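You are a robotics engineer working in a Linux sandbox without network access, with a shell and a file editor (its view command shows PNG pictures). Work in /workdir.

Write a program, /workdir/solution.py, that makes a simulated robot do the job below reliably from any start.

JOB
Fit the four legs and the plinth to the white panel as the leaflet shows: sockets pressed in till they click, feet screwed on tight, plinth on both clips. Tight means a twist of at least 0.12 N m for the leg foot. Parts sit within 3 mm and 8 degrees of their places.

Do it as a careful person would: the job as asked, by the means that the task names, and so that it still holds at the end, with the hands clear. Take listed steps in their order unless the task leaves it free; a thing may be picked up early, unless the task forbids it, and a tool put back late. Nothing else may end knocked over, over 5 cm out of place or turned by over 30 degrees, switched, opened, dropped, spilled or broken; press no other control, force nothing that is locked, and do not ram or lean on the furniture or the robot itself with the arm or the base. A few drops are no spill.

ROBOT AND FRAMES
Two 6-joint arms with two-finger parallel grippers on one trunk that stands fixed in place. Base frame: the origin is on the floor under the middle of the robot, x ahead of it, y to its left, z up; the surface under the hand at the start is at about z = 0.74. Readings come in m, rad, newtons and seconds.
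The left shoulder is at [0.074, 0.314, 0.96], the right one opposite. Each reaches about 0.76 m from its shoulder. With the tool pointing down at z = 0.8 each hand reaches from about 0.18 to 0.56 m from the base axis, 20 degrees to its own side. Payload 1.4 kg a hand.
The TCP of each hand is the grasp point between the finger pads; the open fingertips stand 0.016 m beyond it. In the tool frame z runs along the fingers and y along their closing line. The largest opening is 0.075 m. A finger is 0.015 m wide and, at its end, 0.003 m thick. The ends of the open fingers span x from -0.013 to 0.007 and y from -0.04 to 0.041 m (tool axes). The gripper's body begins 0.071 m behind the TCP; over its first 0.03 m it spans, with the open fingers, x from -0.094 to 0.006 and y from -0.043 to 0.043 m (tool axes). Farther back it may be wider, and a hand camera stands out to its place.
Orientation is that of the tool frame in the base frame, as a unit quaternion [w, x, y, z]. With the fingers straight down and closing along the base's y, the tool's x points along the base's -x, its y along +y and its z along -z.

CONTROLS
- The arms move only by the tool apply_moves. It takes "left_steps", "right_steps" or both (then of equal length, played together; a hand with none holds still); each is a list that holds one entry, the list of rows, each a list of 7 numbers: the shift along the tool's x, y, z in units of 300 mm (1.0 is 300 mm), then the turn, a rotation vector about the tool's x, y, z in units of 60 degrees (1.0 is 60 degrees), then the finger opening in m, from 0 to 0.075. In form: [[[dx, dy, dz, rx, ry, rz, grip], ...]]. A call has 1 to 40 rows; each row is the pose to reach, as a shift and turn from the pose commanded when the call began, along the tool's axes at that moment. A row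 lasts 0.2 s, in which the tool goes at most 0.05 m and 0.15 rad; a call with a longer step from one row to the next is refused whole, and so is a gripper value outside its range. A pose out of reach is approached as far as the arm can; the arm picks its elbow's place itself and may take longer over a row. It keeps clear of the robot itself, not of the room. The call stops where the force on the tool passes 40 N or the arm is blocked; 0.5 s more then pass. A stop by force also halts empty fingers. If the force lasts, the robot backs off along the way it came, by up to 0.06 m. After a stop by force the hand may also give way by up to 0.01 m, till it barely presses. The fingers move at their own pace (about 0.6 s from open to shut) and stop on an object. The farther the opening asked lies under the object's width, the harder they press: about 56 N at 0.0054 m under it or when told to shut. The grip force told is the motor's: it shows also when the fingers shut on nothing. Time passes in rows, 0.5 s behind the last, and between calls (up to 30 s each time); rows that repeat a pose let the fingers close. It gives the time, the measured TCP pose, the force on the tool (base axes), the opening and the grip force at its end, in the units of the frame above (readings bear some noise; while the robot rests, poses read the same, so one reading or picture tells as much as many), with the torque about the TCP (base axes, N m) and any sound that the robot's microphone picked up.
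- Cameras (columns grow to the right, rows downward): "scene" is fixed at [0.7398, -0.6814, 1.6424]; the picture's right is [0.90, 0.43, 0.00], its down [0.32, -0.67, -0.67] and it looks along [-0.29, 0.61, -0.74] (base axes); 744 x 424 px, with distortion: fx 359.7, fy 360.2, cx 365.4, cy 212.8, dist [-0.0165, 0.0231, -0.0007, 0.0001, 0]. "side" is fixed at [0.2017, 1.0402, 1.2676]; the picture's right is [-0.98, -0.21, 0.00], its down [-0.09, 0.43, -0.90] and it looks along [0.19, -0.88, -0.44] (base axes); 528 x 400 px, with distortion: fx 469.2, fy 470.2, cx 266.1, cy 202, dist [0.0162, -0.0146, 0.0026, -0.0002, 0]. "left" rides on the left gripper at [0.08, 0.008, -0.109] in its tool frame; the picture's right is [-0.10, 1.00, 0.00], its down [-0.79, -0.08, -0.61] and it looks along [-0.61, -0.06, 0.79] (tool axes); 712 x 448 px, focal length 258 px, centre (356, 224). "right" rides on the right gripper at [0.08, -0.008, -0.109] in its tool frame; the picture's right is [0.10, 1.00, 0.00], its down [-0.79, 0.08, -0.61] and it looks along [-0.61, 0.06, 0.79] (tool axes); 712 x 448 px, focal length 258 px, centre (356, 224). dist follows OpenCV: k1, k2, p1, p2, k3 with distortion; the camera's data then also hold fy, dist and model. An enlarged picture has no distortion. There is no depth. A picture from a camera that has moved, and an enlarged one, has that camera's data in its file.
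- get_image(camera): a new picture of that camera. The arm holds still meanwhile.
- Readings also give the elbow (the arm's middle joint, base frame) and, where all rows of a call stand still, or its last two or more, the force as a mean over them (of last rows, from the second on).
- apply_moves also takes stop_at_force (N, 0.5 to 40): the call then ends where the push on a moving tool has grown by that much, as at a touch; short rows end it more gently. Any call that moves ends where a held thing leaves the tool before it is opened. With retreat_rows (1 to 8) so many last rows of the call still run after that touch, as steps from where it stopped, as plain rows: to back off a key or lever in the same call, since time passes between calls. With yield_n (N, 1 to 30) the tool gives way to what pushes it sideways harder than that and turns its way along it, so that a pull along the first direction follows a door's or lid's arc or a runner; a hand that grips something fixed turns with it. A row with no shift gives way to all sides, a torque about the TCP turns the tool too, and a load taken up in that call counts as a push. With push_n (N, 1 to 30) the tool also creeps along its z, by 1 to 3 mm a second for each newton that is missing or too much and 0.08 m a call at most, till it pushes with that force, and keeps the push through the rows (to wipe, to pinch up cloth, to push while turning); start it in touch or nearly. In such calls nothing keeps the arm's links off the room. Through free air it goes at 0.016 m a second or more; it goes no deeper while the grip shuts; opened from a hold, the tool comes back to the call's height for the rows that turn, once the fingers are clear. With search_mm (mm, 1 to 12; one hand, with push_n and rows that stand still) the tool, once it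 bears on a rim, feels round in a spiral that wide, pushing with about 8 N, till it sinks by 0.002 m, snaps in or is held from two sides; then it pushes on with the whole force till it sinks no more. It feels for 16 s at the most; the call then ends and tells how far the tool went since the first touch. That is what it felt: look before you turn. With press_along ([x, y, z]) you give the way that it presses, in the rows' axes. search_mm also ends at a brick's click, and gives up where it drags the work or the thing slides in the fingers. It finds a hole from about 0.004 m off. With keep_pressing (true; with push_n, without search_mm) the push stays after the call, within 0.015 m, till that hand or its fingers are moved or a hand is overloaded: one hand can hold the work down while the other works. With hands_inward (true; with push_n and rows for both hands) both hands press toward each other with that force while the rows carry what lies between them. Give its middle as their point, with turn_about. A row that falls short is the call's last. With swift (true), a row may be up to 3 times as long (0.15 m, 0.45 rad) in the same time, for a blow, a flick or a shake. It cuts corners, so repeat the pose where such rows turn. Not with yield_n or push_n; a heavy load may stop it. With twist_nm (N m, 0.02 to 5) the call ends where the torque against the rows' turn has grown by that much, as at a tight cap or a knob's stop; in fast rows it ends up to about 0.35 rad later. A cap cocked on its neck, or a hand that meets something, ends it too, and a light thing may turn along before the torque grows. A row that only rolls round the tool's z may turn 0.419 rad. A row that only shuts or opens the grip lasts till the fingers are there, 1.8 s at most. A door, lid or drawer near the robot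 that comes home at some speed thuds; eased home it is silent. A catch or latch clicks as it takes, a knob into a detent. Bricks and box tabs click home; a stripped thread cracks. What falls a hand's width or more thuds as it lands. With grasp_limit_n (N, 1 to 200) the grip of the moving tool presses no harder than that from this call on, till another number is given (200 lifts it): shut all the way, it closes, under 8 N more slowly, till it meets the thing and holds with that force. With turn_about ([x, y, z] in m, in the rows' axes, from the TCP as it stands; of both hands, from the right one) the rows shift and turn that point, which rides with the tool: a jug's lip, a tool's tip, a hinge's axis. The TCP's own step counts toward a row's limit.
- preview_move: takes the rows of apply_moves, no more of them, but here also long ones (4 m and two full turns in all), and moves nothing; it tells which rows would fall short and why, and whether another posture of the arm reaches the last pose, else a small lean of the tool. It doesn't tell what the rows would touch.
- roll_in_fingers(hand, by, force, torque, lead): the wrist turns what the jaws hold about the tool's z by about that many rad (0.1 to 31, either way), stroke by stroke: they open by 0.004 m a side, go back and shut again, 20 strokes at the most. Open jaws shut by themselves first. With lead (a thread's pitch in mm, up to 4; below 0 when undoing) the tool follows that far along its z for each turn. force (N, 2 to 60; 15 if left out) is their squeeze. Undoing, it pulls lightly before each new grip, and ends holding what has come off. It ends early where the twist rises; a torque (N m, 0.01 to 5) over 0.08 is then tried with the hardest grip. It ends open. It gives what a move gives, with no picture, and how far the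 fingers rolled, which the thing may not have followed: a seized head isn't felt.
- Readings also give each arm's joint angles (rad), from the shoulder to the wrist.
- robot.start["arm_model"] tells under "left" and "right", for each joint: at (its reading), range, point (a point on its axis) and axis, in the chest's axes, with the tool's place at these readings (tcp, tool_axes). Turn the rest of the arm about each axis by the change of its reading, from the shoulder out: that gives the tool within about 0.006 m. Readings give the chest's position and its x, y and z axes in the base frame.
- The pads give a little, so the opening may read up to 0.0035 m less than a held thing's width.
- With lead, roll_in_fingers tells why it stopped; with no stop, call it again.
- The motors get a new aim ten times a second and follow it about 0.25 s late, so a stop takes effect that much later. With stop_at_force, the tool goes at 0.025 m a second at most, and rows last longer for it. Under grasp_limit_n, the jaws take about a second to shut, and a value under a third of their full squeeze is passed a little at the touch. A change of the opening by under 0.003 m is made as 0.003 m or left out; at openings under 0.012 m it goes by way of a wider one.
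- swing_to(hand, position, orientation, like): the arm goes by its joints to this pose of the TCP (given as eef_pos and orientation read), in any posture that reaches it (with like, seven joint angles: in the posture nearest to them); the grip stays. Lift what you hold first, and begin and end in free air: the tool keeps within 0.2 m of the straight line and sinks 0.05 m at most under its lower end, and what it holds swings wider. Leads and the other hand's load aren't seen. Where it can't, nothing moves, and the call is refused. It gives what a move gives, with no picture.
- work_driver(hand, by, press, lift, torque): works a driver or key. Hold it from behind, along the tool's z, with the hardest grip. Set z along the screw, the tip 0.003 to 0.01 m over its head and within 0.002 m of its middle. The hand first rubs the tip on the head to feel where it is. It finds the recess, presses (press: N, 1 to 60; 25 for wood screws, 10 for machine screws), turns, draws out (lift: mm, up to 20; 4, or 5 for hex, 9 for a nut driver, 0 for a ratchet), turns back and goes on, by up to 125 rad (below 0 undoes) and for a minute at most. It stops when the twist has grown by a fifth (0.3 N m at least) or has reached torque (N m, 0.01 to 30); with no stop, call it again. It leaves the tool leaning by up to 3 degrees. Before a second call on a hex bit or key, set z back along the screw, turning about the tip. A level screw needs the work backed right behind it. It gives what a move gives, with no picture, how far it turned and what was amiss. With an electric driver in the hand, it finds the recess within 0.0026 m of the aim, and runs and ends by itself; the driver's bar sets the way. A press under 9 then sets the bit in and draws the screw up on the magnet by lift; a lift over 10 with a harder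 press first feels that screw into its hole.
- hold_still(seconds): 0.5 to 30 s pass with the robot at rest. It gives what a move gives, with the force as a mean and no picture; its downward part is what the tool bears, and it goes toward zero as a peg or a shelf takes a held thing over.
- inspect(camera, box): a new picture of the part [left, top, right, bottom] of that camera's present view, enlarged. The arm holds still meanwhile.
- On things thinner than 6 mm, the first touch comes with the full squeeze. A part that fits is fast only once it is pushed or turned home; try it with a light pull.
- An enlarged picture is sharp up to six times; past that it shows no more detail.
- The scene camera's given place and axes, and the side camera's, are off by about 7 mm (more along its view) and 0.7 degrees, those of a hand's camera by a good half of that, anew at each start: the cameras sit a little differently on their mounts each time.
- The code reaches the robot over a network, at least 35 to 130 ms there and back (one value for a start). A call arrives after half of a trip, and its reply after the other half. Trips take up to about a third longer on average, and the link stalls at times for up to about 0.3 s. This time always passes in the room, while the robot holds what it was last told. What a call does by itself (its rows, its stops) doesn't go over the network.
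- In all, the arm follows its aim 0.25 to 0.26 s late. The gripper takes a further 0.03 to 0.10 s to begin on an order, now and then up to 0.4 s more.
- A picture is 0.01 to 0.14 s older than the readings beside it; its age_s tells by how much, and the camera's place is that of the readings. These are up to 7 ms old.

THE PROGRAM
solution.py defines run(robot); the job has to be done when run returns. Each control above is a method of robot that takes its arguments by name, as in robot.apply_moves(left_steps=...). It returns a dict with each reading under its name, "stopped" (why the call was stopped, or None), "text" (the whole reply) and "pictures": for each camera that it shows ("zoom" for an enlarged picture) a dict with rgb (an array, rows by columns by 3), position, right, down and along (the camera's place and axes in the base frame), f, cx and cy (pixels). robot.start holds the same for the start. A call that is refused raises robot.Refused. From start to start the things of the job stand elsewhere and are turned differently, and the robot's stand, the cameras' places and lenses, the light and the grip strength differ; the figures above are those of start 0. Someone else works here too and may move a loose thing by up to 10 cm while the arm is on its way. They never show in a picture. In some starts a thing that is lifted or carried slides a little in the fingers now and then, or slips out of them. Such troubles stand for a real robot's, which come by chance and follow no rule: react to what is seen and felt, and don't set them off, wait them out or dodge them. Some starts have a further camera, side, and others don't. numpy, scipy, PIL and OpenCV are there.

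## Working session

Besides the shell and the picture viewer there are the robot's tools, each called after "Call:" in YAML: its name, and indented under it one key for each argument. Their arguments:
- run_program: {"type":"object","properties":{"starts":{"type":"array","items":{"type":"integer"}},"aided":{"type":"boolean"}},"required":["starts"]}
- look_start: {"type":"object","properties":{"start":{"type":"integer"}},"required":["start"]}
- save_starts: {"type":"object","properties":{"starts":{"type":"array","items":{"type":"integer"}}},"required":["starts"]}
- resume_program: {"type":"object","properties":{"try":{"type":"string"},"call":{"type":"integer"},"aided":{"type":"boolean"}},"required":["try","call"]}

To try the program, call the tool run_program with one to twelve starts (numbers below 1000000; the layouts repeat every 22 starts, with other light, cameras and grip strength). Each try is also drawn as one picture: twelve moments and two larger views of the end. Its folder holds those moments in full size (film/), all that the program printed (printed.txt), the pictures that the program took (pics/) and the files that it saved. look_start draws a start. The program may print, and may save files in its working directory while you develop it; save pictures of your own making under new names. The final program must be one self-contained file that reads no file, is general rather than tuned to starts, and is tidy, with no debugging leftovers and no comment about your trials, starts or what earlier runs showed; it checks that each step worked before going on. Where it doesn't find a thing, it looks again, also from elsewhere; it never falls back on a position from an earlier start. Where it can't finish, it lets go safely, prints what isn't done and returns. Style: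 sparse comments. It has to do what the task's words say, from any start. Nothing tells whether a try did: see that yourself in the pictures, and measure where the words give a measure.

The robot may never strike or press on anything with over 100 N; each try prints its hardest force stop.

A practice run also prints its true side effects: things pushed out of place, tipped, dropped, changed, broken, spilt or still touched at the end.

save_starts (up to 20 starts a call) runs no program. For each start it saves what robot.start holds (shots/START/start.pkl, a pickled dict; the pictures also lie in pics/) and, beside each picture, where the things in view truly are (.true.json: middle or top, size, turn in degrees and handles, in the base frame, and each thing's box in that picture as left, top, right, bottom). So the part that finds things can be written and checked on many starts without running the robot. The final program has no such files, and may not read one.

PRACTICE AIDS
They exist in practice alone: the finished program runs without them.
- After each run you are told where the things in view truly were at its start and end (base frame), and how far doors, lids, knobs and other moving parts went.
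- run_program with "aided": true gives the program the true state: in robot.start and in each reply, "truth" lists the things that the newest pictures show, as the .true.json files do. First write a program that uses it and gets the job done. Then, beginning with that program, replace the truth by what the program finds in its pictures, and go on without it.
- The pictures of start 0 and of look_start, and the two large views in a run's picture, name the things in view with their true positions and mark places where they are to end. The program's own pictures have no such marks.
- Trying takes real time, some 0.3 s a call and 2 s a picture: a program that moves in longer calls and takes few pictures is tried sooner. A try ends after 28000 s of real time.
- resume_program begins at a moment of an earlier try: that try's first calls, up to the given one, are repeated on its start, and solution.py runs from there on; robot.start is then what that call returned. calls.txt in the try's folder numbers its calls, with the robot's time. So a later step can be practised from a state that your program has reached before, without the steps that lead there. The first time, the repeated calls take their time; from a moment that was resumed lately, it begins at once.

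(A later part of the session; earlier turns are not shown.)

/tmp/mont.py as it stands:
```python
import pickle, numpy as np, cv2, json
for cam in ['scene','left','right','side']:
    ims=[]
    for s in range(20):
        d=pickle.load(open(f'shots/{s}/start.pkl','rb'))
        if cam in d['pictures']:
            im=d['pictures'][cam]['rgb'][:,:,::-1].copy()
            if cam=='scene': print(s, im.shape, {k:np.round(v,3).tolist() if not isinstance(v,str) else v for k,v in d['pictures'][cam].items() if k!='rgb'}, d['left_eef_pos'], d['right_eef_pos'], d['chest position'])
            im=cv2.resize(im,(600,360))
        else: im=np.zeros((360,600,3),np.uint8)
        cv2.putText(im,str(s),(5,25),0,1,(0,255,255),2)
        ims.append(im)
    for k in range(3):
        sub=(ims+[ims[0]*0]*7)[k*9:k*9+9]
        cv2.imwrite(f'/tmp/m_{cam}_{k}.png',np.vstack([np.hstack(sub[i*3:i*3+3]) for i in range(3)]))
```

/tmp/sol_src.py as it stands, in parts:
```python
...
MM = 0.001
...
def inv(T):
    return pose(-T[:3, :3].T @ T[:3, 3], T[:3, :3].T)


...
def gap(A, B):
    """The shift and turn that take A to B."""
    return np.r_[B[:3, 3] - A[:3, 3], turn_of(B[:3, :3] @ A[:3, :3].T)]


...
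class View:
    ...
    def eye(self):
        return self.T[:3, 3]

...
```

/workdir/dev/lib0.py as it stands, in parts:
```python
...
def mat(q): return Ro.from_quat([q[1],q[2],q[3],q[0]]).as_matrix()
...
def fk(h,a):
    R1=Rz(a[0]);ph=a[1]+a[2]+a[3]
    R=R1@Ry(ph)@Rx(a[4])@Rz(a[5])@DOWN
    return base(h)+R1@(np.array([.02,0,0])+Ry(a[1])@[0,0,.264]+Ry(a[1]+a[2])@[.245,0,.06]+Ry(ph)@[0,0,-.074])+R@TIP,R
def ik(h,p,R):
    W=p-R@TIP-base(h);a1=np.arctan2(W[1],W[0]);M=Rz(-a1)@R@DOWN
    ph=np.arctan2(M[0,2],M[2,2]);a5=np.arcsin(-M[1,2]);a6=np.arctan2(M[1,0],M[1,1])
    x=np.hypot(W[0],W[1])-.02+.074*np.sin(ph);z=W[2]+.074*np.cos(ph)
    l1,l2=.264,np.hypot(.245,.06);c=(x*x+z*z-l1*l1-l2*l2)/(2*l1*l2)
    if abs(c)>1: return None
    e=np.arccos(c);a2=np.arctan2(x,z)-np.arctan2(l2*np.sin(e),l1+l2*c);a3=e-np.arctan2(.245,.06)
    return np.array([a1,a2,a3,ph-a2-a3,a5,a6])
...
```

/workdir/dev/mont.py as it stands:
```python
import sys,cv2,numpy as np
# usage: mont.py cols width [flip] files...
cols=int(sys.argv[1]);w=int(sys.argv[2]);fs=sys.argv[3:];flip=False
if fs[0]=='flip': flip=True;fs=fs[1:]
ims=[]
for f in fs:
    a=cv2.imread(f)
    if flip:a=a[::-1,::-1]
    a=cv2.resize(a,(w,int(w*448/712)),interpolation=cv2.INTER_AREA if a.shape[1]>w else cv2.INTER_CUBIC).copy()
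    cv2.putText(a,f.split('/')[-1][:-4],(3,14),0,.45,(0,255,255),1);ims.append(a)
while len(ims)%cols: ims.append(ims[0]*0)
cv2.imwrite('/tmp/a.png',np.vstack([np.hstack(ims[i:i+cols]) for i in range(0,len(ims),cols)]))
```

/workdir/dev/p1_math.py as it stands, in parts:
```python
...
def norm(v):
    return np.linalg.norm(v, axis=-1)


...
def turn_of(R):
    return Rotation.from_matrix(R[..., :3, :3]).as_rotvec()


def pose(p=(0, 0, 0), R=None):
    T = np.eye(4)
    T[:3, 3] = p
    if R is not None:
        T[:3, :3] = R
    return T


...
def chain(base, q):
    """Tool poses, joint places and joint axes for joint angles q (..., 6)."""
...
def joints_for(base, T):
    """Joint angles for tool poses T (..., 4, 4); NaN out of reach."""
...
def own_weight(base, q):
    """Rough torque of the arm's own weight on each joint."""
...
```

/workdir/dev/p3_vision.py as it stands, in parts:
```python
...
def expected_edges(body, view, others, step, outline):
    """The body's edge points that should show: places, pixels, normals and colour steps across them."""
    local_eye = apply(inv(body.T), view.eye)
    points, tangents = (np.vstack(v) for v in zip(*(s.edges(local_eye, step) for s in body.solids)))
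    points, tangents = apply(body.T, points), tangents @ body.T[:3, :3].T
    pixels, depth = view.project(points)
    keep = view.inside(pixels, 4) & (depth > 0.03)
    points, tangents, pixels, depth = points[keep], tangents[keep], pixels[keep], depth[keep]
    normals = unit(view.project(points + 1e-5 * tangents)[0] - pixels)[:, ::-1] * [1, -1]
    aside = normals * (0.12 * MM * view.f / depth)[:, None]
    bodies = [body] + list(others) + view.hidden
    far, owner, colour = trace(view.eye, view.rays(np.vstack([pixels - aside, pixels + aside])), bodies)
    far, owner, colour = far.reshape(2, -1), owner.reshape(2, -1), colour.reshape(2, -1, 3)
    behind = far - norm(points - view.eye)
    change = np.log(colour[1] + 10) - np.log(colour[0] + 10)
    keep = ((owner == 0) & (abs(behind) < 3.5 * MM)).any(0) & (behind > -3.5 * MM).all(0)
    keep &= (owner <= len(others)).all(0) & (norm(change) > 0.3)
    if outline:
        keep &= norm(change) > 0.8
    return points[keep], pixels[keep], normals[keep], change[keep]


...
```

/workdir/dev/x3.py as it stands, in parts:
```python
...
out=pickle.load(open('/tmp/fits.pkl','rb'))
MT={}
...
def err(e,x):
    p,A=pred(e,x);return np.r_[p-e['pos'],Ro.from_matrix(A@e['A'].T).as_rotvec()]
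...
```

View /tmp/a.png

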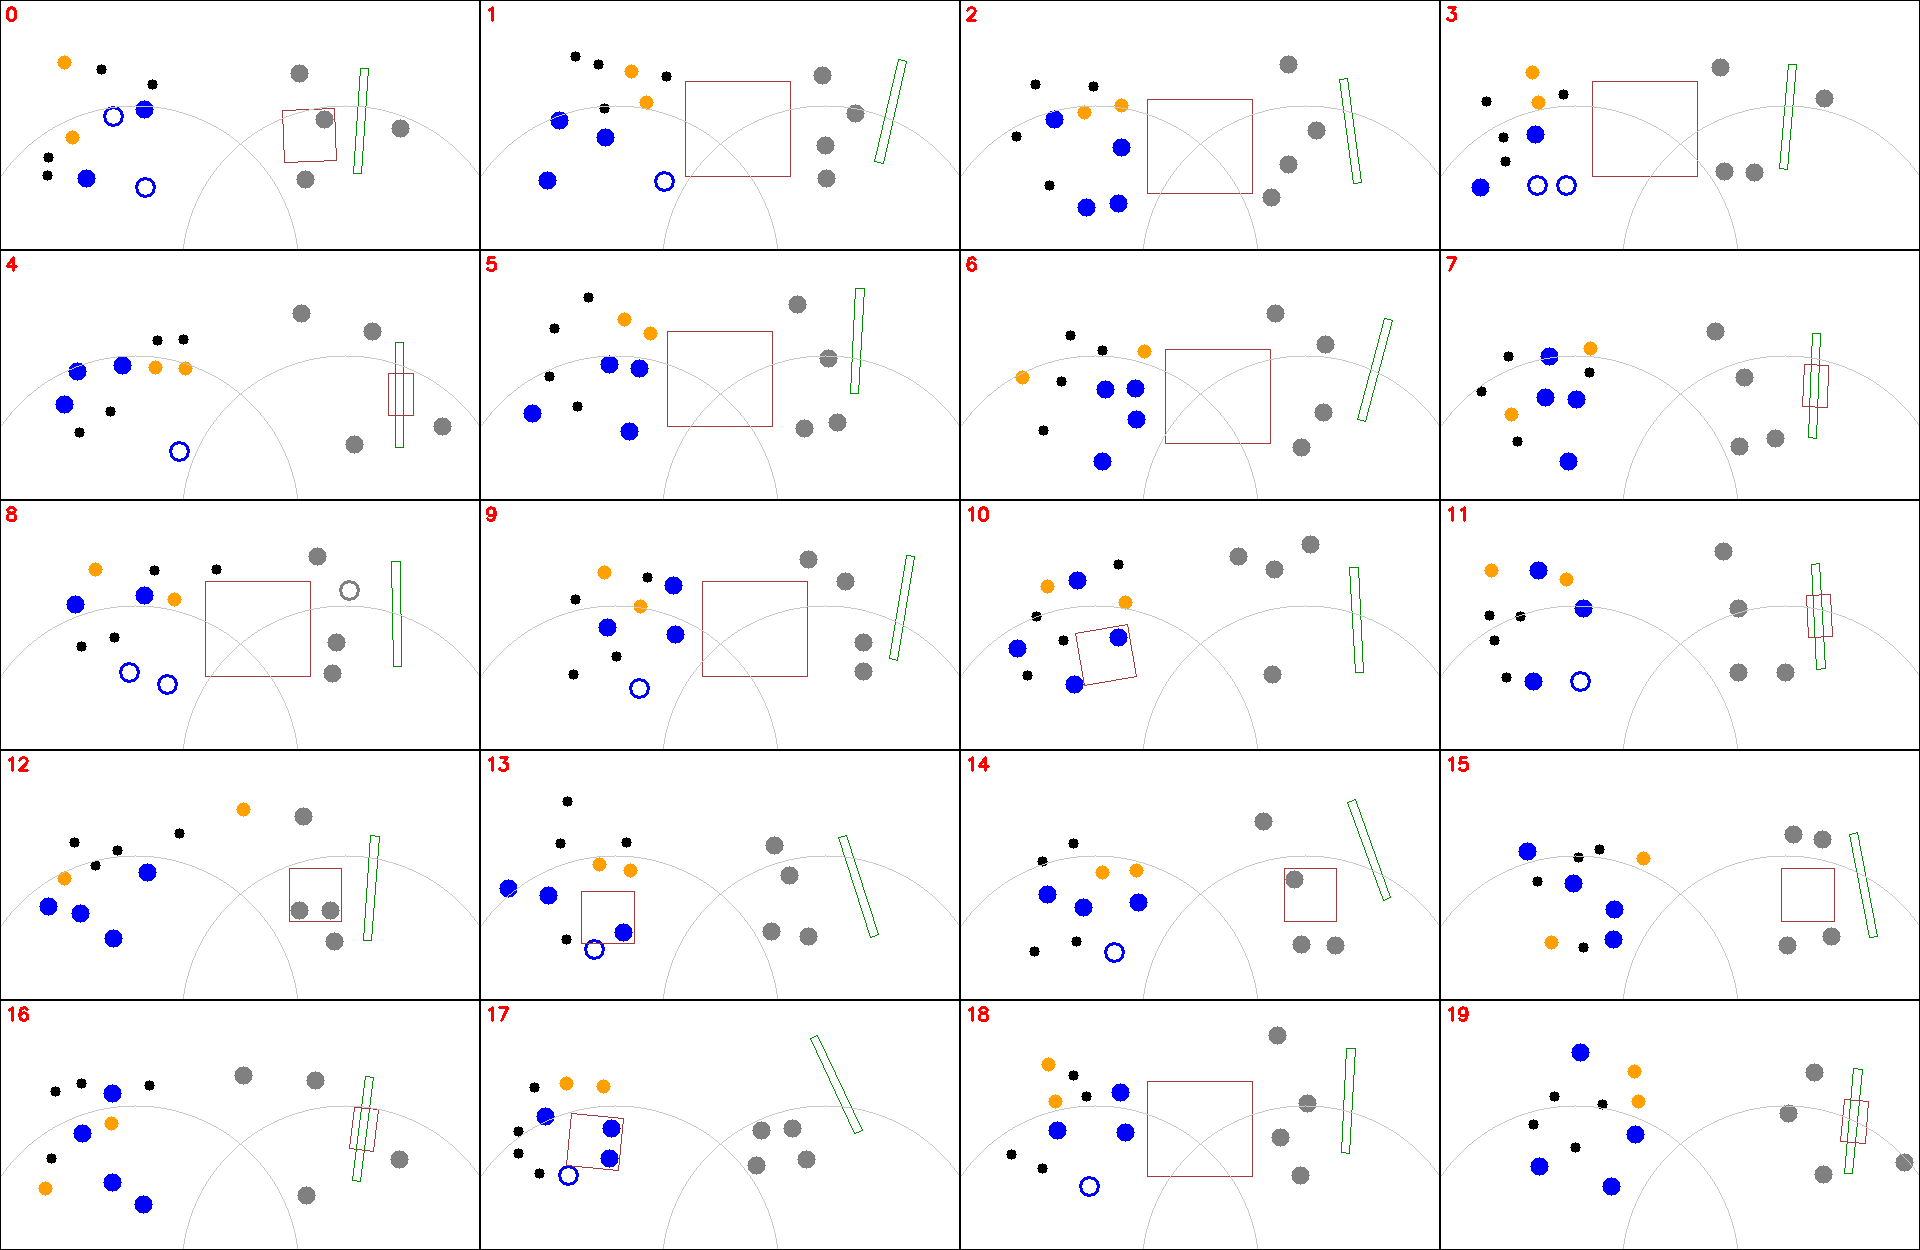

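```bash
cd /workdir && python3 dev/mont.py 3 600 runs/002_start0/pics/00[1-5]_zoom.png runs/006_start8/pics/00[1-6]_zoom.png runs/006_start8/pics/020_zoom.png; ls runs/003_start1/pics runs/004_start1/pics runs/005_start1/pics | grep png | tr '\n' ' '
```

```text
000_left.png 000_right.png 000_scene.png 000_side.png 001_zoom.png 000_left.png 000_right.png 000_scene.png 000_side.png 006_left.png 007_zoom.png 009_left.png 010_zoom.png 000_left.png 000_right.png 000_scene.png 000_side.png 005_left.png 006_zoom.png 010_right.png 011_zoom.png 012_zoom.png 013_zoom.png 
```

View /tmp/a.png

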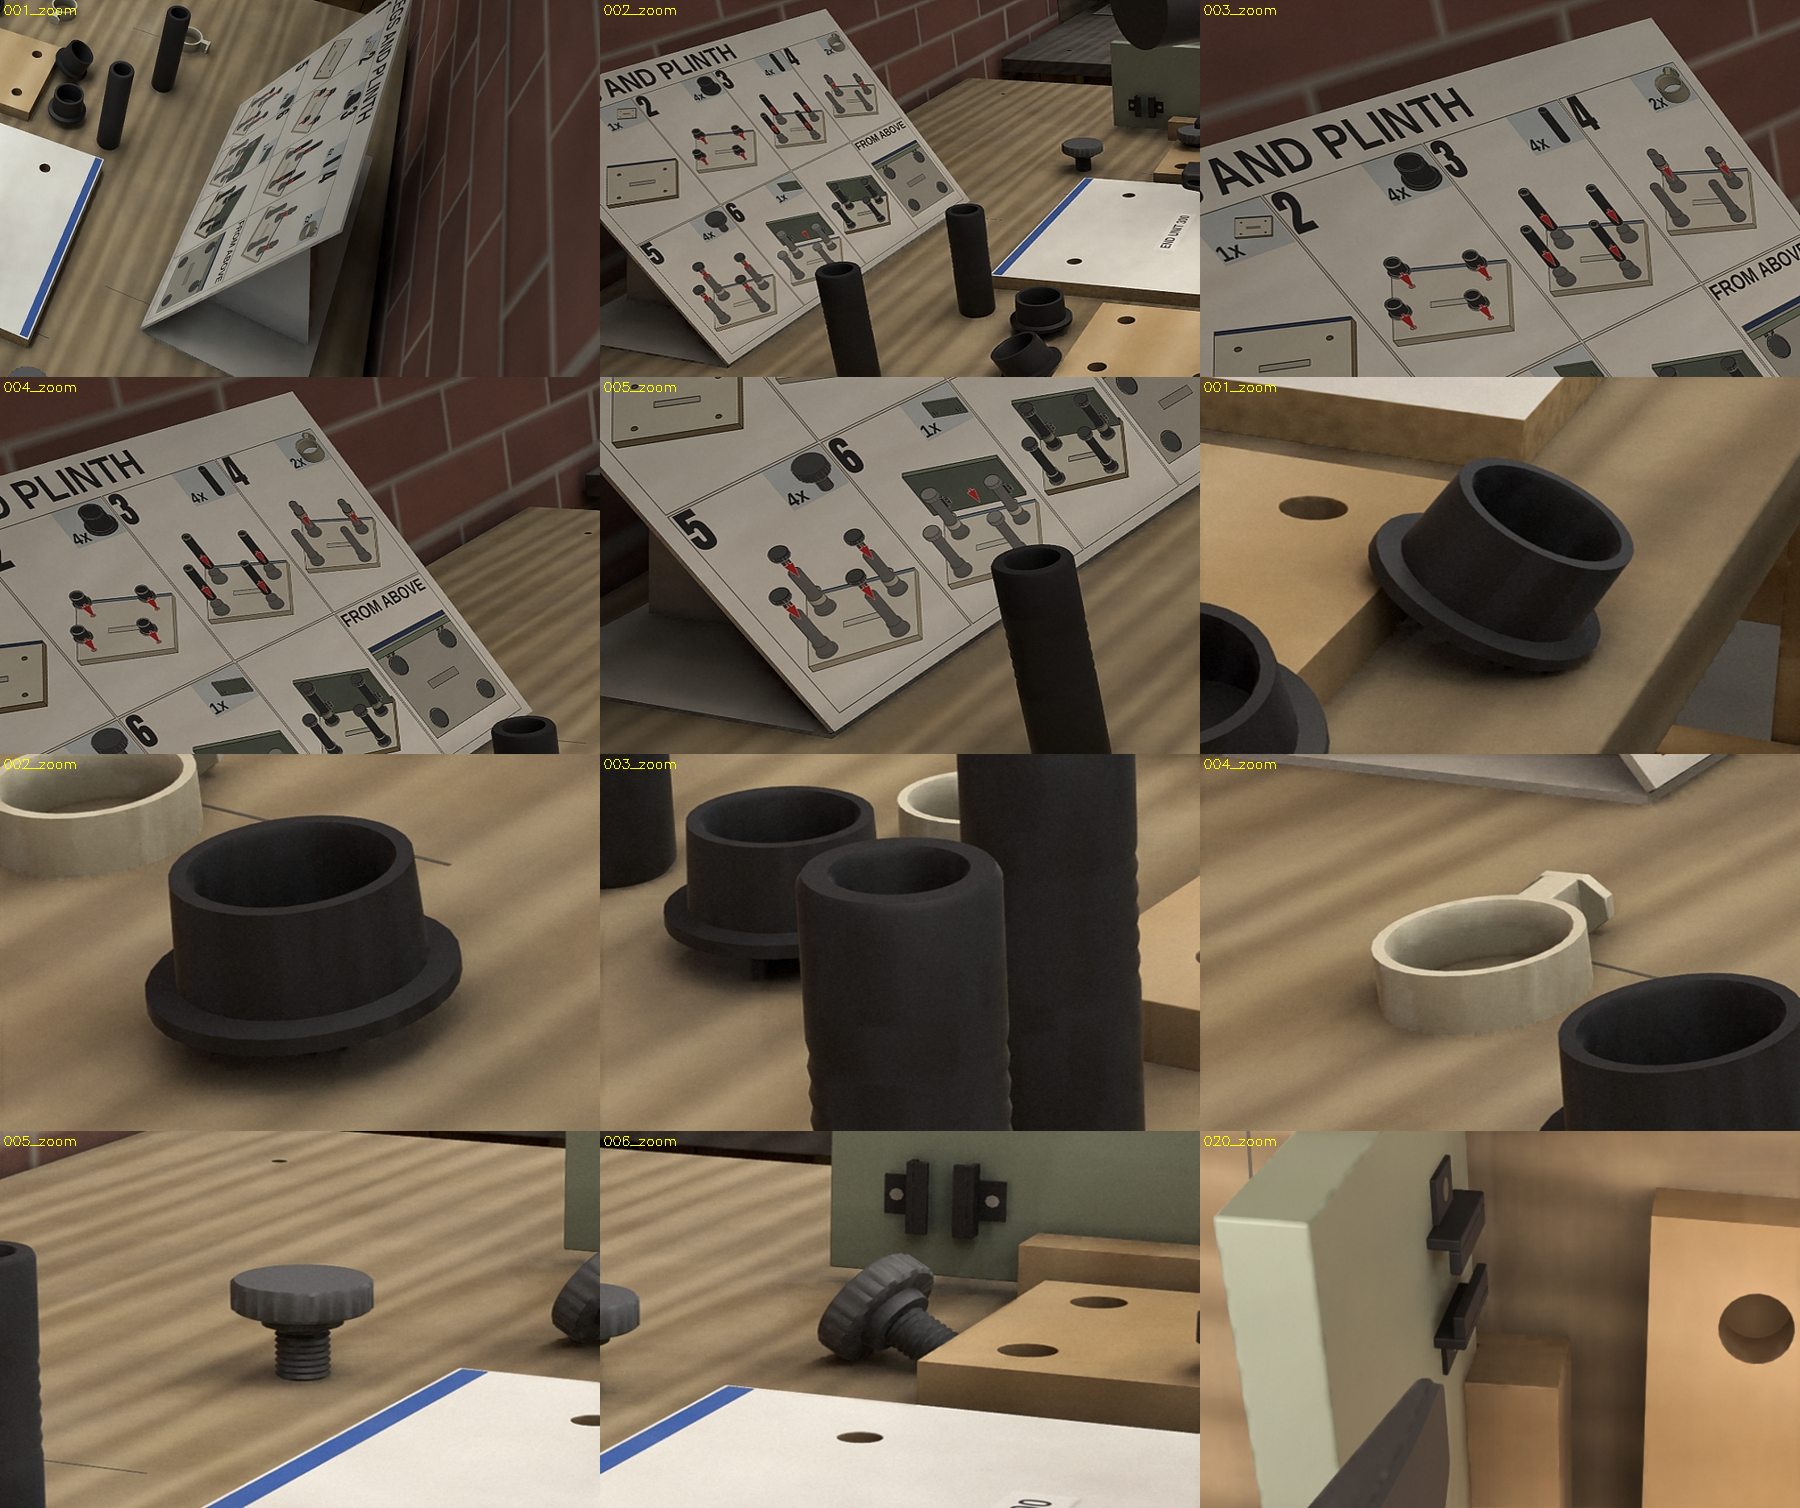

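```bash
cd /workdir && python3 - <<'E'
import re
s=open('dev/p3_vision.py').read()
s=s.replace("""    keep = ((owner == 0) & (abs(behind) < 3.5 * MM)).any(0) & (behind > -3.5 * MM).all(0)
    keep &= (owner <= len(others)).all(0) & (norm(change) > 0.3)
""","""    keep = (owner == 0).any(0) & (behind > -MM).any(0) & (owner <= len(others)).all(0) & (norm(change) > 0.3)
""")
open('dev/p3_vision.py','w').write(s)
E
cat > dev/x6.py <<'E'
from tools import *
def quatm(q): return Rotation.from_quat([q[1],q[2],q[3],q[0]]).as_matrix()
def cam(c): return pose(c['position'],Rotation.from_matrix(np.array([c['right'],c['down'],c['along']]).T).as_matrix())
for s in [2,3,9]:
    log=pickle.load(open(f'../runs/008_start{s}/log.pkl','rb'))
    for h in ['left','right']:
        M=[inv(pose(e['r'][h+'_eef_pos'],quatm(e['r'][h+'_orientation'])))@cam(e['c']) for e in log if e['h']==h]
        g=np.array([gap(M[0],m) for m in M]);base=np.array([.06,.3 if h=='left' else -.3,.96])
        print(s,h,np.mean([m[:3,3] for m in M],0)*1e3,np.degrees(turn_of(np.array(M)).mean(0)),g[:,:3].std(0)*1e3,np.degrees(g[:,3:].std(0)))
        e=[e for e in log if e['h']==h][3];T=pose(e['r'][h+'_eef_pos'],quatm(e['r'][h+'_orientation']));q=joints_for(base,T)
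        print('   ',q,e['r'][h+'_joint angles'],gap(chain(base,q)[0],T),own_weight(base,q), e['r'][h+'_orientation'])
    print({k:(v if k!='rgb' else 0) for k,v in e['c'].items()})
print(log[0]['r'].keys())
E
cd dev && python3 x6.py
```

```text
2 left [  80.0364    6.9159 -108.8486] [-28.4409 -31.3507  91.7596] [1.0665 0.7346 0.4184] [0.0596 0.0343 0.0486]
    [-0.0357  0.0936 -0.0809 -0.1894 -0.3128  1.4067] [0.037, 0.093, 0.0, 1.491, 1.381, 1.257, 1.407] [ 0.  0.  0. -0. -0. -0.] [ 0.      5.7143  4.9447  0.2264  0.1251 -0.    ] [-0.037, -0.612, 0.77, -0.174]
2 right [  80.0948   -7.6409 -108.3462] [-30.5607 -27.7293  81.076 ] [0.882  0.9323 0.2582] [0.0581 0.0464 0.0713]
    [ 1.3342  0.3822 -0.0389 -0.5304 -0.6832  1.9082] [1.333, 0.38, 0.0, 1.534, 1.037, 2.253, -1.911] [ 0. -0.  0. -0. -0.  0.] [ 0.      8.1157  5.0434  0.2261  0.2562 -0.    ] [0.01, 0.939, 0.016, 0.345]
{'position': array([0.2805, 0.0844, 1.1414]), 'right': array([ 0.1001, -0.9907,  0.0925]), 'down': array([-0.9937, -0.1042, -0.0409]), 'along': array([ 0.0501, -0.0879, -0.9949]), 'f': 258.0, 'cx': 356.0, 'cy': 224.0, 'age_s': 0.029, 'rgb': 0}
3 left [  80.1243    7.5638 -108.8314] [-28.4255 -31.3788  91.7652] [1.1594 1.2943 0.4741] [0.1001 0.0944 0.0571]
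    [ 0.5373  0.0674  0.3276 -0.2677 -0.7217 -1.7786] [-0.539, 0.066, 0.0, 1.899, 1.302, 0.848, -1.778] [ 0.  0. -0. -0.  0.  0.] [ 0.      5.187   4.632  -0.1531  0.2706 -0.    ] [0.299, 0.525, 0.773, -0.196]
3 right [  80.4689   -7.8272 -108.5258] [-30.5186 -27.7354  81.0877] [0.7194 1.0666 0.373 ] [0.0786 0.0787 0.073 ]
    [ 0.5828  0.0321  0.2908 -0.9183  0.2512  1.8119] [0.583, 0.031, 0.0, 1.862, 0.651, 1.318, -1.813] [ 0. -0.  0.  0. -0.  0.] [ 0.      5.8172  5.553   0.7266 -0.085   0.    ] [-0.307, 0.897, -0.312, 0.07]
{'position': array([ 0.449 , -0.1645,  1.0905]), 'right': array([-0.4364, -0.6735, -0.5967]), 'down': array([-0.8596,  0.1162,  0.4976]), 'along': array([-0.2658,  0.73  , -0.6297]), 'f': 258.0, 'cx': 356.0, 'cy': 224.0, 'age_s': 0.037, 'rgb': 0}
9 left [  80.8553    6.9107 -109.1773] [-28.4075 -31.3746  91.8443] [1.0585 1.37   0.4233] [0.0325 0.0542 0.0548]
    [-0.6498  0.0542  0.2835 -1.1065 -0.201  -0.6661] [0.649, 0.054, 0.0, 1.855, 0.463, 1.368, -0.665] [0. 0. 0. 0. 0. 0.] [ 0.      6.1702  5.724   0.904   0.0593 -0.    ] [0.374, 0.594, 0.707, -0.09]
9 right [  79.951    -7.8073 -107.9629] [-30.5671 -27.7159  81.1528] [1.0977 0.8941 0.3843] [0.0856 0.0721 0.0598]
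    [ 1.0175 -0.1791  0.1748 -0.2741 -0.204   1.7604] [1.018, -0.18, 0.0, 1.747, 1.297, 1.775, -1.759] [ 0. -0. -0.  0.  0. -0.] [ 0.      3.5887  5.0562  0.3573  0.0804 -0.    ] [-0.092, 0.966, -0.192, 0.144]
{'position': array([ 0.3147, -0.1324,  1.1864]), 'right': array([-0.2561, -0.9435, -0.21  ]), 'down': array([-0.9156,  0.1672,  0.3656]), 'along': array([-0.3099,  0.2859, -0.9068]), 'f': 258.0, 'cx': 356.0, 'cy': 224.0, 'age_s': 0.034, 'rgb': 0}
dict_keys(['stopped', 'text', 'clock', 'left_eef_pos', 'left_orientation', 'left_contact_force', 'left_torque', 'left_gripper_width', 'left_finger_force', 'left_joint angles', 'left_elbow', 'right_eef_pos', 'right_orientation', 'right_contact_force', 'right_torque', 'right_gripper_width', 'right_finger_force', 'right_joint angles', 'right_elbow', "left joints allow a turn about the tool's z of", 'chest position', 'chest axes'])
```

```bash
cd /workdir && cat > dev/x6.py <<'E'
from tools import *
def quatm(q): return Rotation.from_quat([q[1],q[2],q[3],q[0]]).as_matrix()
def cam(c): return pose(c['position'],Rotation.from_matrix(np.array([c['right'],c['down'],c['along']]).T).as_matrix())
def canon(h,q):
    s=1 if h=='left' else -1
    return np.array([-s*q[0],q[1],q[3]-np.pi/2,q[4]-np.pi/2,s*(q[5]-np.pi/2),s*q[6]])
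for s in [2,3,9]:
    log=pickle.load(open(f'../runs/008_start{s}/log.pkl','rb'))
    for h in ['left','right']:
        es=[e for e in log if e['h']==h];base=np.array([.06,.3 if h=='left' else -.3,.96])
        A=[pose(e['r'][h+'_eef_pos'],quatm(e['r'][h+'_orientation'])) for e in es]
        B=[chain(base,canon(h,e['r'][h+'_joint angles']))[0] for e in es]
        C=[cam(e['c']) for e in es]
        for n,U,V in (('eef-fk',A,B),('cam-fk',B,C),('cam-eef',A,C)):
            M=[inv(u)@v for u,v in zip(U,V)];g=np.array([gap(M[0],m) for m in M])
            print(s,h,n,(np.mean([m[:3,3] for m in M],0)*1e3).round(2),(g[:,:3].std(0)*1e3).round(2),np.degrees(g[:,3:].std(0)).round(3))
        if s==2:
            M=np.mean([(inv(u)@v) for u,v in zip(A,C)],0)
            for e,a,c in list(zip(es,A,C))[:8]:
                qc=joints_for(base,c@np.linalg.inv(M));qa=joints_for(base,a);qb=canon(h,e['r'][h+'_joint angles'])
                print('   cam-eef',((qc-qa)*1e3).round(1),'eef-q',((qa-qb)*1e3).round(1),'cmd-eef',((e['cmd']-qa)*1e3).round(0),np.sign(e['cmd']-e['prev']))
E
cd dev && python3 x6.py
```

```text
2 left eef-fk [-0.   -0.03  0.01] [0.26 0.2  0.21] [0.06  0.059 0.05 ]
2 left cam-fk [  80.06    6.89 -108.85] [1.02 0.67 0.44] [0.034 0.043 0.05 ]
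2 left cam-eef [  80.04    6.92 -108.85] [1.07 0.73 0.42] [0.06  0.034 0.049]
   cam-eef [-8.9  1.6  0.1 -0.3  5.2  6.6] eef-q [-0.7 -0.1 -0.3 -0.2  1.5  2.1] cmd-eef [  6.  -4.   4.  -4.   2. -16.] [-1. -1.  1. -1.  1. -1.]
   cam-eef [-5.8 -1.4  4.1 -3.   3.   5.2] eef-q [ 1.6  2.8 -3.2  2.6 -0.4 -0.1] cmd-eef [-10.  11. -25.  18.  15.  14.] [-1.  1. -1.  1.  1.  1.]
   cam-eef [-0.4 -4.5  7.5 -2.9  0.5  0.5] eef-q [-0.7 -0.3  0.1 -0.5  0.1  0.2] cmd-eef [ -4.   7.  14. -14.   0.  14.] [ 1.  1.  1. -1. -1.  1.]
   cam-eef [ -1.1 -10.1  13.7  -4.4  -0.6   1.4] eef-q [ 1.3  0.6 -1.1  0.4  1.  -0.3] cmd-eef [ -4.   9. -10.   6. -11.  16.] [ 1.  1. -1.  1. -1.  1.]
   cam-eef [-5.   7.2 -7.6  5.   2.   7. ] eef-q [ 1.2 -2.9  3.  -2.3 -0.9 -1.2] cmd-eef [ -6.  15. -13.   4.  10.  -8.] [-1.  1. -1. -1.  1. -1.]
   cam-eef [-0.1 -2.5  5.7 -2.9 -1.3 -0.3] eef-q [-0.4 -0.9  0.8  0.4  1.1  0.9] cmd-eef [  8. -13.  10.  -8. -12.   7.] [ 1. -1.  1. -1. -1.  1.]
   cam-eef [ 1.8 -4.4  9.2 -4.3 -0.8 -1.4] eef-q [ 0.4 -0.5  0.2  0.8  0.9 -0.7] cmd-eef [  6. -10.  -9.  -6. -11.   6.] [ 1. -1. -1. -1. -1.  1.]
   cam-eef [-2.5 -0.4  1.3 -0.2  1.7  2.9] eef-q [-0.   0.1  0.7 -1.6 -0.3  0.1] cmd-eef [ -3.  12. -16.  10.  13.  -6.] [-1.  1. -1.  1.  1. -1.]
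2 right eef-fk [-0.06  0.05  0.03] [0.31 0.25 0.24] [0.064 0.068 0.074]
2 right cam-fk [  80.15   -7.73 -108.38] [0.89 0.94 0.41] [0.065 0.053 0.083]
2 right cam-eef [  80.09   -7.64 -108.35] [0.88 0.93 0.26] [0.058 0.046 0.071]
   cam-eef [-2.5 -4.5 10.  -6.5  0.5  0.5] eef-q [ 1.1 -0.1 -1.7  2.5 -0.5  1.2] cmd-eef [ 0.  4. -8.  9.  5. -4.] [ 1.  1. -1.  1.  1. -1.]
   cam-eef [-3.7  1.1  1.6 -0.8 -0.5  4.6] eef-q [-0.2 -0.8  1.6 -0.4  1.  -2.3] cmd-eef [-3. -7.  0. -7.  9.  1.] [-1. -1.  1. -1.  1.  1.]
   cam-eef [ 0.5 -3.9  6.7 -3.7 -0.  -2.1] eef-q [ 1.   0.3  1.2  0.6 -0.6  1. ] cmd-eef [  7. -14.  -5. -13.  -7.   5.] [ 1. -1. -1. -1. -1.  1.]
   cam-eef [ 2.8 -1.3  5.1 -4.  -0.5 -0.2] eef-q [ 1.2  2.2 -2.1  3.4 -1.  -2.8] cmd-eef [  3.  14.  15. -23. -13.   9.] [ 1.  1.  1. -1. -1.  1.]
   cam-eef [-4.1 -0.8  3.9 -0.9 -0.3  4.1] eef-q [-0.4 -1.   2.   0.4  0.2 -0.4] cmd-eef [ -7. -12.   4.   6.   8.  -4.] [-1. -1.  1.  1.  1. -1.]
   cam-eef [-2.  -0.5  3.2 -1.7 -0.5  1.7] eef-q [ 0.   0.8  0.1  0.3 -0.7  0.4] cmd-eef [  4. -13.  11. -12.   8.   8.] [ 1. -1.  1. -1.  1.  1.]
   cam-eef [-2.4 -4.   4.1  1.2  2.8  2.3] eef-q [ 0.  -0.8 -0.1 -1.  -1.5 -0. ] cmd-eef [-4. -3. 10.  2.  5. 13.] [ 1. -1.  1.  1. -1.  1.]
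   cam-eef [-2.8 -3.4  6.5 -2.6  1.1  1.8] eef-q [-0.5 -0.1 -1.2  0.5  0.7  0.5] cmd-eef [ -5.   6.  17. -17.  11. -10.] [-1.  1.  1. -1.  1. -1.]
3 left eef-fk [ 0.06  0.01 -0.02] [0.16 0.22 0.25] [0.068 0.061 0.077]
3 left cam-fk [  80.11    7.55 -108.77] [1.17 1.22 0.58] [0.091 0.101 0.068]
3 left cam-eef [  80.12    7.56 -108.83] [1.16 1.29 0.47] [0.1   0.094 0.057]
3 right eef-fk [-0.01 -0.02 -0.03] [0.2  0.36 0.25] [0.075 0.06  0.069]
3 right cam-fk [  80.45   -7.86 -108.51] [0.79 1.08 0.36] [0.119 0.065 0.059]
3 right cam-eef [  80.47   -7.83 -108.53] [0.72 1.07 0.37] [0.079 0.079 0.073]
9 left eef-fk [0.08 0.05 0.02] [0.31 0.27 0.23] [0.059 0.06  0.068]
9 left cam-fk [  80.81    6.9  -109.17] [0.99 1.3  0.43] [0.063 0.066 0.065]
9 left cam-eef [  80.86    6.91 -109.18] [1.06 1.37 0.42] [0.032 0.054 0.055]
9 right eef-fk [-0.01  0.06  0.  ] [0.3  0.21 0.17] [0.052 0.064 0.062]
9 right cam-fk [  79.97   -7.86 -107.97] [1.06 0.87 0.4 ] [0.086 0.073 0.076]
9 right cam-eef [  79.95   -7.81 -107.96] [1.1  0.89 0.38] [0.086 0.072 0.06 ]
```

```bash
cd /workdir && ls /tmp/fits.pkl && cat > dev/x7.py <<'E'
from x3 import *
import sys
for s in out:
    for e in out[s]:
        h=e['h'];e['acam']=e['a'];e['aeef']=ik(h,np.array(e['r'][h+'_eef_pos']),mat(e['r'][h+'_orientation']))
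for h in MT:
  for e in [e for e in out[2] if e['h']==h][:10]:
    p,R=fk(h,e['aeef']);print(h,((e['c']['position']-(p+R@MT[h][0]))*1e3).round(1),e['r']['chest position'],e['dir'],p.round(2))
idx=list(range(12))+[13,14,15,16,30,31,32,33,34]+list(range(18,24))
for src in ['acam','aeef']:
    print(src)
    for s in out:
      for h in MT:
        es=[e for e in out[s] if e['h']==h and np.median(abs(e['inf']['res']))<.16 and e['inf']['ok'].sum()>100]
        for e in es: e['a']=e[src]
        W=[np.linalg.cholesky(np.linalg.inv(e['inf']['cov'][:6,:6]*.2**2+np.diag([3e-4]*3+[5e-4]*3)**2)).T for e in es]
        def full(y): x=np.zeros(54);x[idx]=y;return x
        f=least_squares(lambda y:np.r_[np.concatenate([w@err(e,full(y)) for e,w in zip(es,W)]),y/.05],np.zeros(len(idx)),loss='soft_l1')
        E=np.array([err(e,full(f.x)) for e in es])
        print(' ',s,h[0],len(es),'chi %.2f'%np.sqrt(np.mean(f.fun[:6*len(es)]**2)),'mm %.2f deg %.3f'%(np.sqrt(np.mean(E[:,:3]**2))*1e3,np.degrees(np.sqrt(np.mean(E[:,3:]**2)))),(f.x*1000).round(0).astype(int).tolist())
E
python3 dev/x7.py
```

```text
/tmp/fits.pkl
left [-1.1 -1.  -0.5] [-0.0001, -0.0001, 0.9597] [-1. -1.  1. -1.  1. -1.] [0.26 0.15 0.95]
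left [-1.3 -0.9 -0.8] [-0.0001, -0.0001, 0.9597] [-1.  1. -1.  1.  1.  1.] [0.28 0.14 1.12]
left [-0.9  0.5 -0.8] [-0.0001, -0.0001, 0.9597] [ 1.  1.  1. -1. -1.  1.] [0.33 0.06 0.97]
left [-2.1 -0.1 -0.7] [-0.0001, -0.0001, 0.9597] [ 1.  1. -1.  1. -1.  1.] [0.38 0.2  1.06]
left [-1.8 -1.6 -0.9] [-0.0001, -0.0001, 0.9597] [-1.  1. -1. -1.  1. -1.] [ 0.26 -0.06  1.1 ]
left [-0.5 -0.  -0.8] [-0.0001, -0.0001, 0.9597] [ 1. -1.  1. -1. -1.  1.] [0.3  0.13 0.99]
left [-0.5  0.5 -1. ] [-0.0001, -0.0001, 0.9597] [ 1. -1. -1. -1. -1.  1.] [0.33 0.11 1.05]
left [-0.8 -0.8 -0.4] [-0.0001, -0.0001, 0.9597] [-1.  1. -1.  1.  1. -1.] [0.34 0.06 1.06]
left [-0.4 -0.1 -0.4] [-0.0001, -0.0001, 0.9597] [ 1. -1.  1. -1. -1. -1.] [0.33 0.13 0.96]
left [-1.  -0.6 -0.7] [-0.0001, -0.0001, 0.9597] [-1.  1. -1.  1.  1. -1.] [0.34 0.02 1.02]
right [-0.2 -1.1 -0.9] [-0.0001, -0.0001, 0.9597] [ 1.  1. -1.  1.  1. -1.] [ 0.38 -0.1   1.01]
right [-0.4 -1.2 -0.7] [-0.0001, -0.0001, 0.9597] [-1. -1.  1. -1.  1.  1.] [ 0.38 -0.3   0.99]
right [-0.9 -0.5 -0.5] [-0.0001, -0.0001, 0.9597] [ 1. -1. -1. -1. -1.  1.] [ 0.41 -0.06  1.07]
right [-1.3  0.1 -0.7] [-0.0001, -0.0001, 0.9597] [ 1.  1.  1. -1. -1.  1.] [0.29 0.07 1.01]
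right [-0.2 -1.3 -0.8] [-0.0001, -0.0001, 0.9597] [-1. -1.  1.  1.  1. -1.] [ 0.36 -0.19  1.01]
right [-0.3 -0.7 -0.5] [-0.0001, -0.0001, 0.9597] [ 1. -1.  1. -1.  1.  1.] [ 0.33 -0.17  0.95]
right [-0.8 -0.6 -0.8] [-0.0001, -0.0001, 0.9597] [ 1. -1.  1.  1. -1.  1.] [ 0.28 -0.17  1.11]
right [-0.7 -1.  -0.8] [-0.0001, -0.0001, 0.9597] [-1.  1.  1. -1.  1. -1.] [ 0.34 -0.09  0.98]
right [-0.5 -0.7 -0.8] [-0.0001, -0.0001, 0.9597] [-1.  1. -1.  1. -1. -1.] [ 0.35 -0.13  0.96]
right [-0.9 -0.5 -0.5] [-0.0001, -0.0001, 0.9597] [-1. -1.  1.  1.  1.  1.] [ 0.3  -0.3   1.07]
acam
  2 l 24 chi 1.29 mm 1.62 deg 0.203 [4, -2, -4, 26, -9, 24, -2, -4, 5, 6, -15, 17, 1, 1, 6, 22, 6, 2, -1, -3, -10, -3, 0, 0, 0, -2, -1]
  2 r 24 chi 1.60 mm 1.35 deg 0.171 [-6, -1, -15, 83, 16, -1, 3, 1, -2, 1, 0, -1, 1, 2, 9, 21, 19, -1, -2, 1, -3, -3, -1, 0, 0, -1, -1]
  3 l 24 chi 1.51 mm 1.41 deg 0.157 [0, 8, -14, -1, 6, -2, -1, -3, 0, 4, 6, 2, 1, 3, 4, 13, 1, 0, 1, 2, -15, -3, -1, 0, 0, -1, -1]
  3 r 24 chi 1.21 mm 1.22 deg 0.133 [-12, 6, -2, -8, 43, -15, -2, 7, -1, 5, 5, -14, 1, 2, 5, 17, 0, -4, 2, -4, -17, -3, -1, 0, 0, -1, -1]
  9 l 24 chi 1.20 mm 0.95 deg 0.102 [9, 14, 17, -50, -24, -33, 4, 1, -8, -1, 15, -26, 1, -2, 8, 12, -10, -3, 2, 2, -24, -3, 0, 0, 0, -2, -1]
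  9 r 24 chi 1.23 mm 1.05 deg 0.128 [-3, -1, -10, 16, 15, -22, 2, 7, 0, 0, 18, -12, 1, 2, 7, 15, 4, -4, 0, -2, -8, -3, -1, -1, 0, -1, -1]
aeef
  2 l 24 chi 1.38 mm 1.57 deg 0.201 [4, -5, -2, 24, -9, 24, -2, -3, 5, 6, -15, 17, 1, 1, 7, 21, 5, 1, -2, -3, -10, -3, -1, 0, 0, -2, -1]
  2 r 24 chi 1.77 mm 1.36 deg 0.178 [-5, 0, -22, 85, 16, -2, 3, 1, -2, 1, 1, -2, 1, 3, 10, 18, 18, -2, -4, 0, -4, -3, -1, 0, 0, -1, -1]
  3 l 24 chi 1.68 mm 1.42 deg 0.164 [1, 7, -22, -3, 6, -3, -1, -2, -1, 4, 6, 1, 1, 5, 2, 9, 0, -1, 0, 0, -13, -2, -1, 0, 0, -2, -1]
  3 r 24 chi 1.56 mm 1.16 deg 0.139 [-13, 6, 8, -11, 42, -14, -2, 6, -2, 5, 5, -13, 1, 0, 7, 20, 0, -3, 1, -3, -18, -3, 0, 1, 0, -1, -1]
  9 l 24 chi 1.34 mm 0.93 deg 0.111 [8, 14, 11, -48, -24, -33, 4, 2, -9, -1, 16, -26, 1, -1, 5, 16, -11, -2, 0, 1, -25, -2, 0, -1, -1, -1, -2]
  9 r 24 chi 1.44 mm 1.05 deg 0.137 [-4, -2, -6, 14, 15, -21, 2, 7, 0, 0, 17, -11, 1, 1, 9, 16, 3, -3, -2, 0, -10, -3, -1, 0, -1, -1, -1]
```

```bash
cd /workdir && cat > dev/x6.py <<'E'
from tools import *
def quatm(q): return Rotation.from_quat([q[1],q[2],q[3],q[0]]).as_matrix()
def cam(c): return pose(c['position'],Rotation.from_matrix(np.array([c['right'],c['down'],c['along']]).T).as_matrix())
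for s in [2,3,9]:
    log=pickle.load(open(f'../runs/008_start{s}/log.pkl','rb'))
    for h in ['left','right']:
        es=[e for e in log if e['h']==h]
        A=[pose(e['r'][h+'_eef_pos'],quatm(e['r'][h+'_orientation'])) for e in es];C=[cam(e['c']) for e in es]
        J=np.vstack([np.c_[a[:3,:3],np.eye(3)] for a in A]);y=np.concatenate([c[:3,3]-a[:3,3] for a,c in zip(A,C)])
        x=np.linalg.lstsq(J,y,rcond=None)[0];print(s,h,(x*1e3).round(2),(y-J@x).reshape(-1,3).std(0)*1e3)
for s in range(0,20,3):
    r=pickle.load(open(f'../shots/{s}/start.pkl','rb'))
    for h in ['left','right']:
        M=inv(pose(r[h+'_eef_pos'],quatm(r[h+'_orientation'])))@cam(r['pictures'][h]);print(s,h,(M[:3,3]*1e3).round(2),np.degrees(turn_of(M)).round(2),r['pictures'][h]['f'],r[h+'_eef_pos'],r['chest position'])
E
cd dev && python3 x6.py
```

```text
2 left [  80.04    7.88 -109.7    -1.11   -0.46   -1.38] [0.201  0.1833 0.2405]
2 right [  80.03   -7.83 -109.36   -0.41   -0.29   -1.56] [0.1325 0.2034 0.2423]
3 left [  80.05    7.96 -109.35   -1.32   -0.43   -1.18] [0.2625 0.3628 0.4127]
3 right [  80.12   -7.89 -109.58   -0.32   -0.17   -1.61] [0.2434 0.3067 0.3784]
9 left [  80.12    7.9  -109.67   -1.22    0.79   -1.64] [0.1746 0.1841 0.2301]
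9 right [  80.11   -7.76 -109.36   -0.61    0.15   -1.9 ] [0.1958 0.1929 0.2176]
0 left [  78.98    8.57 -107.99] [-28.47 -31.35  91.76] 258.0 [0.2208, 0.504, 1.0006] [-0.0001, 0.0, 0.96]
0 right [  79.77   -7.58 -107.84] [-30.62 -27.72  81.07] 258.0 [0.325, -0.0801, 0.9603] [-0.0001, 0.0, 0.96]
3 left [  81.35    7.79 -108.49] [-28.32 -31.46  91.85] 258.0 [0.2551, 0.593, 0.9626] [-0.0, 0.0, 0.96]
3 right [  80.67   -8.01 -107.72] [-30.63 -27.82  81.15] 258.0 [0.2735, -0.0252, 0.9601] [-0.0, 0.0, 0.96]
6 left [  80.75    9.05 -108.17] [-28.46 -31.39  91.77] 258.0 [0.2563, 0.4701, 0.9583] [0.0002, -0.0001, 0.9599]
6 right [  80.56   -7.38 -107.52] [-30.48 -27.73  81.02] 258.0 [0.2605, -0.082, 1.0027] [0.0002, -0.0001, 0.9599]
9 left [  81.1     8.7  -108.11] [-28.46 -31.29  91.9 ] 258.0 [0.2672, 0.4577, 0.9578] [-0.0001, 0.0, 0.9601]
9 right [  80.55   -7.81 -107.22] [-30.73 -27.72  81.09] 258.0 [0.3118, -0.1155, 0.9853] [-0.0001, 0.0, 0.9601]
12 left [  80.8     8.98 -108.3 ] [-28.41 -31.33  91.76] 258.0 [0.2319, 0.4958, 1.0013] [0.0001, 0.0, 0.9599]
12 right [  80.7    -7.32 -107.88] [-30.53 -27.74  81.07] 258.0 [0.3195, -0.0954, 0.9604] [0.0001, 0.0, 0.9599]
15 left [  81.27    6.93 -107.84] [-28.5  -31.42  91.86] 258.0 [0.2797, 0.4336, 1.0032] [0.0, -0.0, 0.96]
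15 right [  80.44   -8.29 -107.58] [-30.55 -27.78  81.13] 258.0 [0.3066, -0.3, 1.0041] [0.0, -0.0, 0.96]
18 left [  81.14    7.28 -108.22] [-28.47 -31.44  91.73] 258.0 [0.2452, 0.4886, 0.9976] [0.0001, -0.0001, 0.96]
18 right [  80.54   -8.24 -107.65] [-30.54 -27.75  81.2 ] 258.0 [0.3081, -0.1261, 0.9604] [0.0001, -0.0001, 0.96]
```

```bash
cd /workdir && for f in 014_left 015_zoom 016_zoom 017_zoom; do cat runs/006_start8/pics/$f.json; echo; done; grep -n "inspect" runs/006_start8/calls.txt | tail -5; cat runs/012_start2/printed.txt | tail -5
```

```text
{"position": [0.378, 0.3596, 1.0743], "right": [0.0876, 0.9962, 0.0024], "down": [0.7597, -0.0684, 0.6466], "along": [0.6443, -0.0549, -0.7628], "f": 258.0, "cx": 356.0, "cy": 224.0, "age_s": 0.04}
{"position": [0.378, 0.3595, 1.0743], "right": [0.0876, 0.9962, 0.0024], "down": [0.7597, -0.0684, 0.6466], "along": [0.6443, -0.0549, -0.7628], "f": 1541.2, "cx": 1022.0, "cy": 531.6, "age_s": 0.043}
{"position": [0.3779, 0.3595, 1.0743], "right": [0.0877, 0.9962, 0.0025], "down": [0.7597, -0.0684, 0.6466], "along": [0.6443, -0.0549, -0.7628], "f": 1541.2, "cx": 672.6, "cy": 471.9, "age_s": 0.024}
{"position": [0.3779, 0.3595, 1.0743], "right": [0.0877, 0.9962, 0.0025], "down": [0.7597, -0.0684, 0.6466], "along": [0.6443, -0.0549, -0.7628], "f": 1457.9, "cx": 322.1, "cy": 910.6, "age_s": 0.038}
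6:6 0.4 s inspect
14:14 9.2 s inspect
15:15 9.4 s inspect
16:16 9.5 s inspect
19:19 10.6 s inspect
[]  [0.1422, -0.2989, 1.2171]
left joints allow a turn about the tool's z of: [1.571, -2.618]
chest position: [-0.0001, -0.0001, 0.9597]
chest axes: [[1.0, 0.0, 0.0], [0.0, 1.0, 0.0], [0.0, 0.0, 1.0]]
stopped in row 4 (left hand): the held thing left the tool; the commanded pose is now the measured one
```

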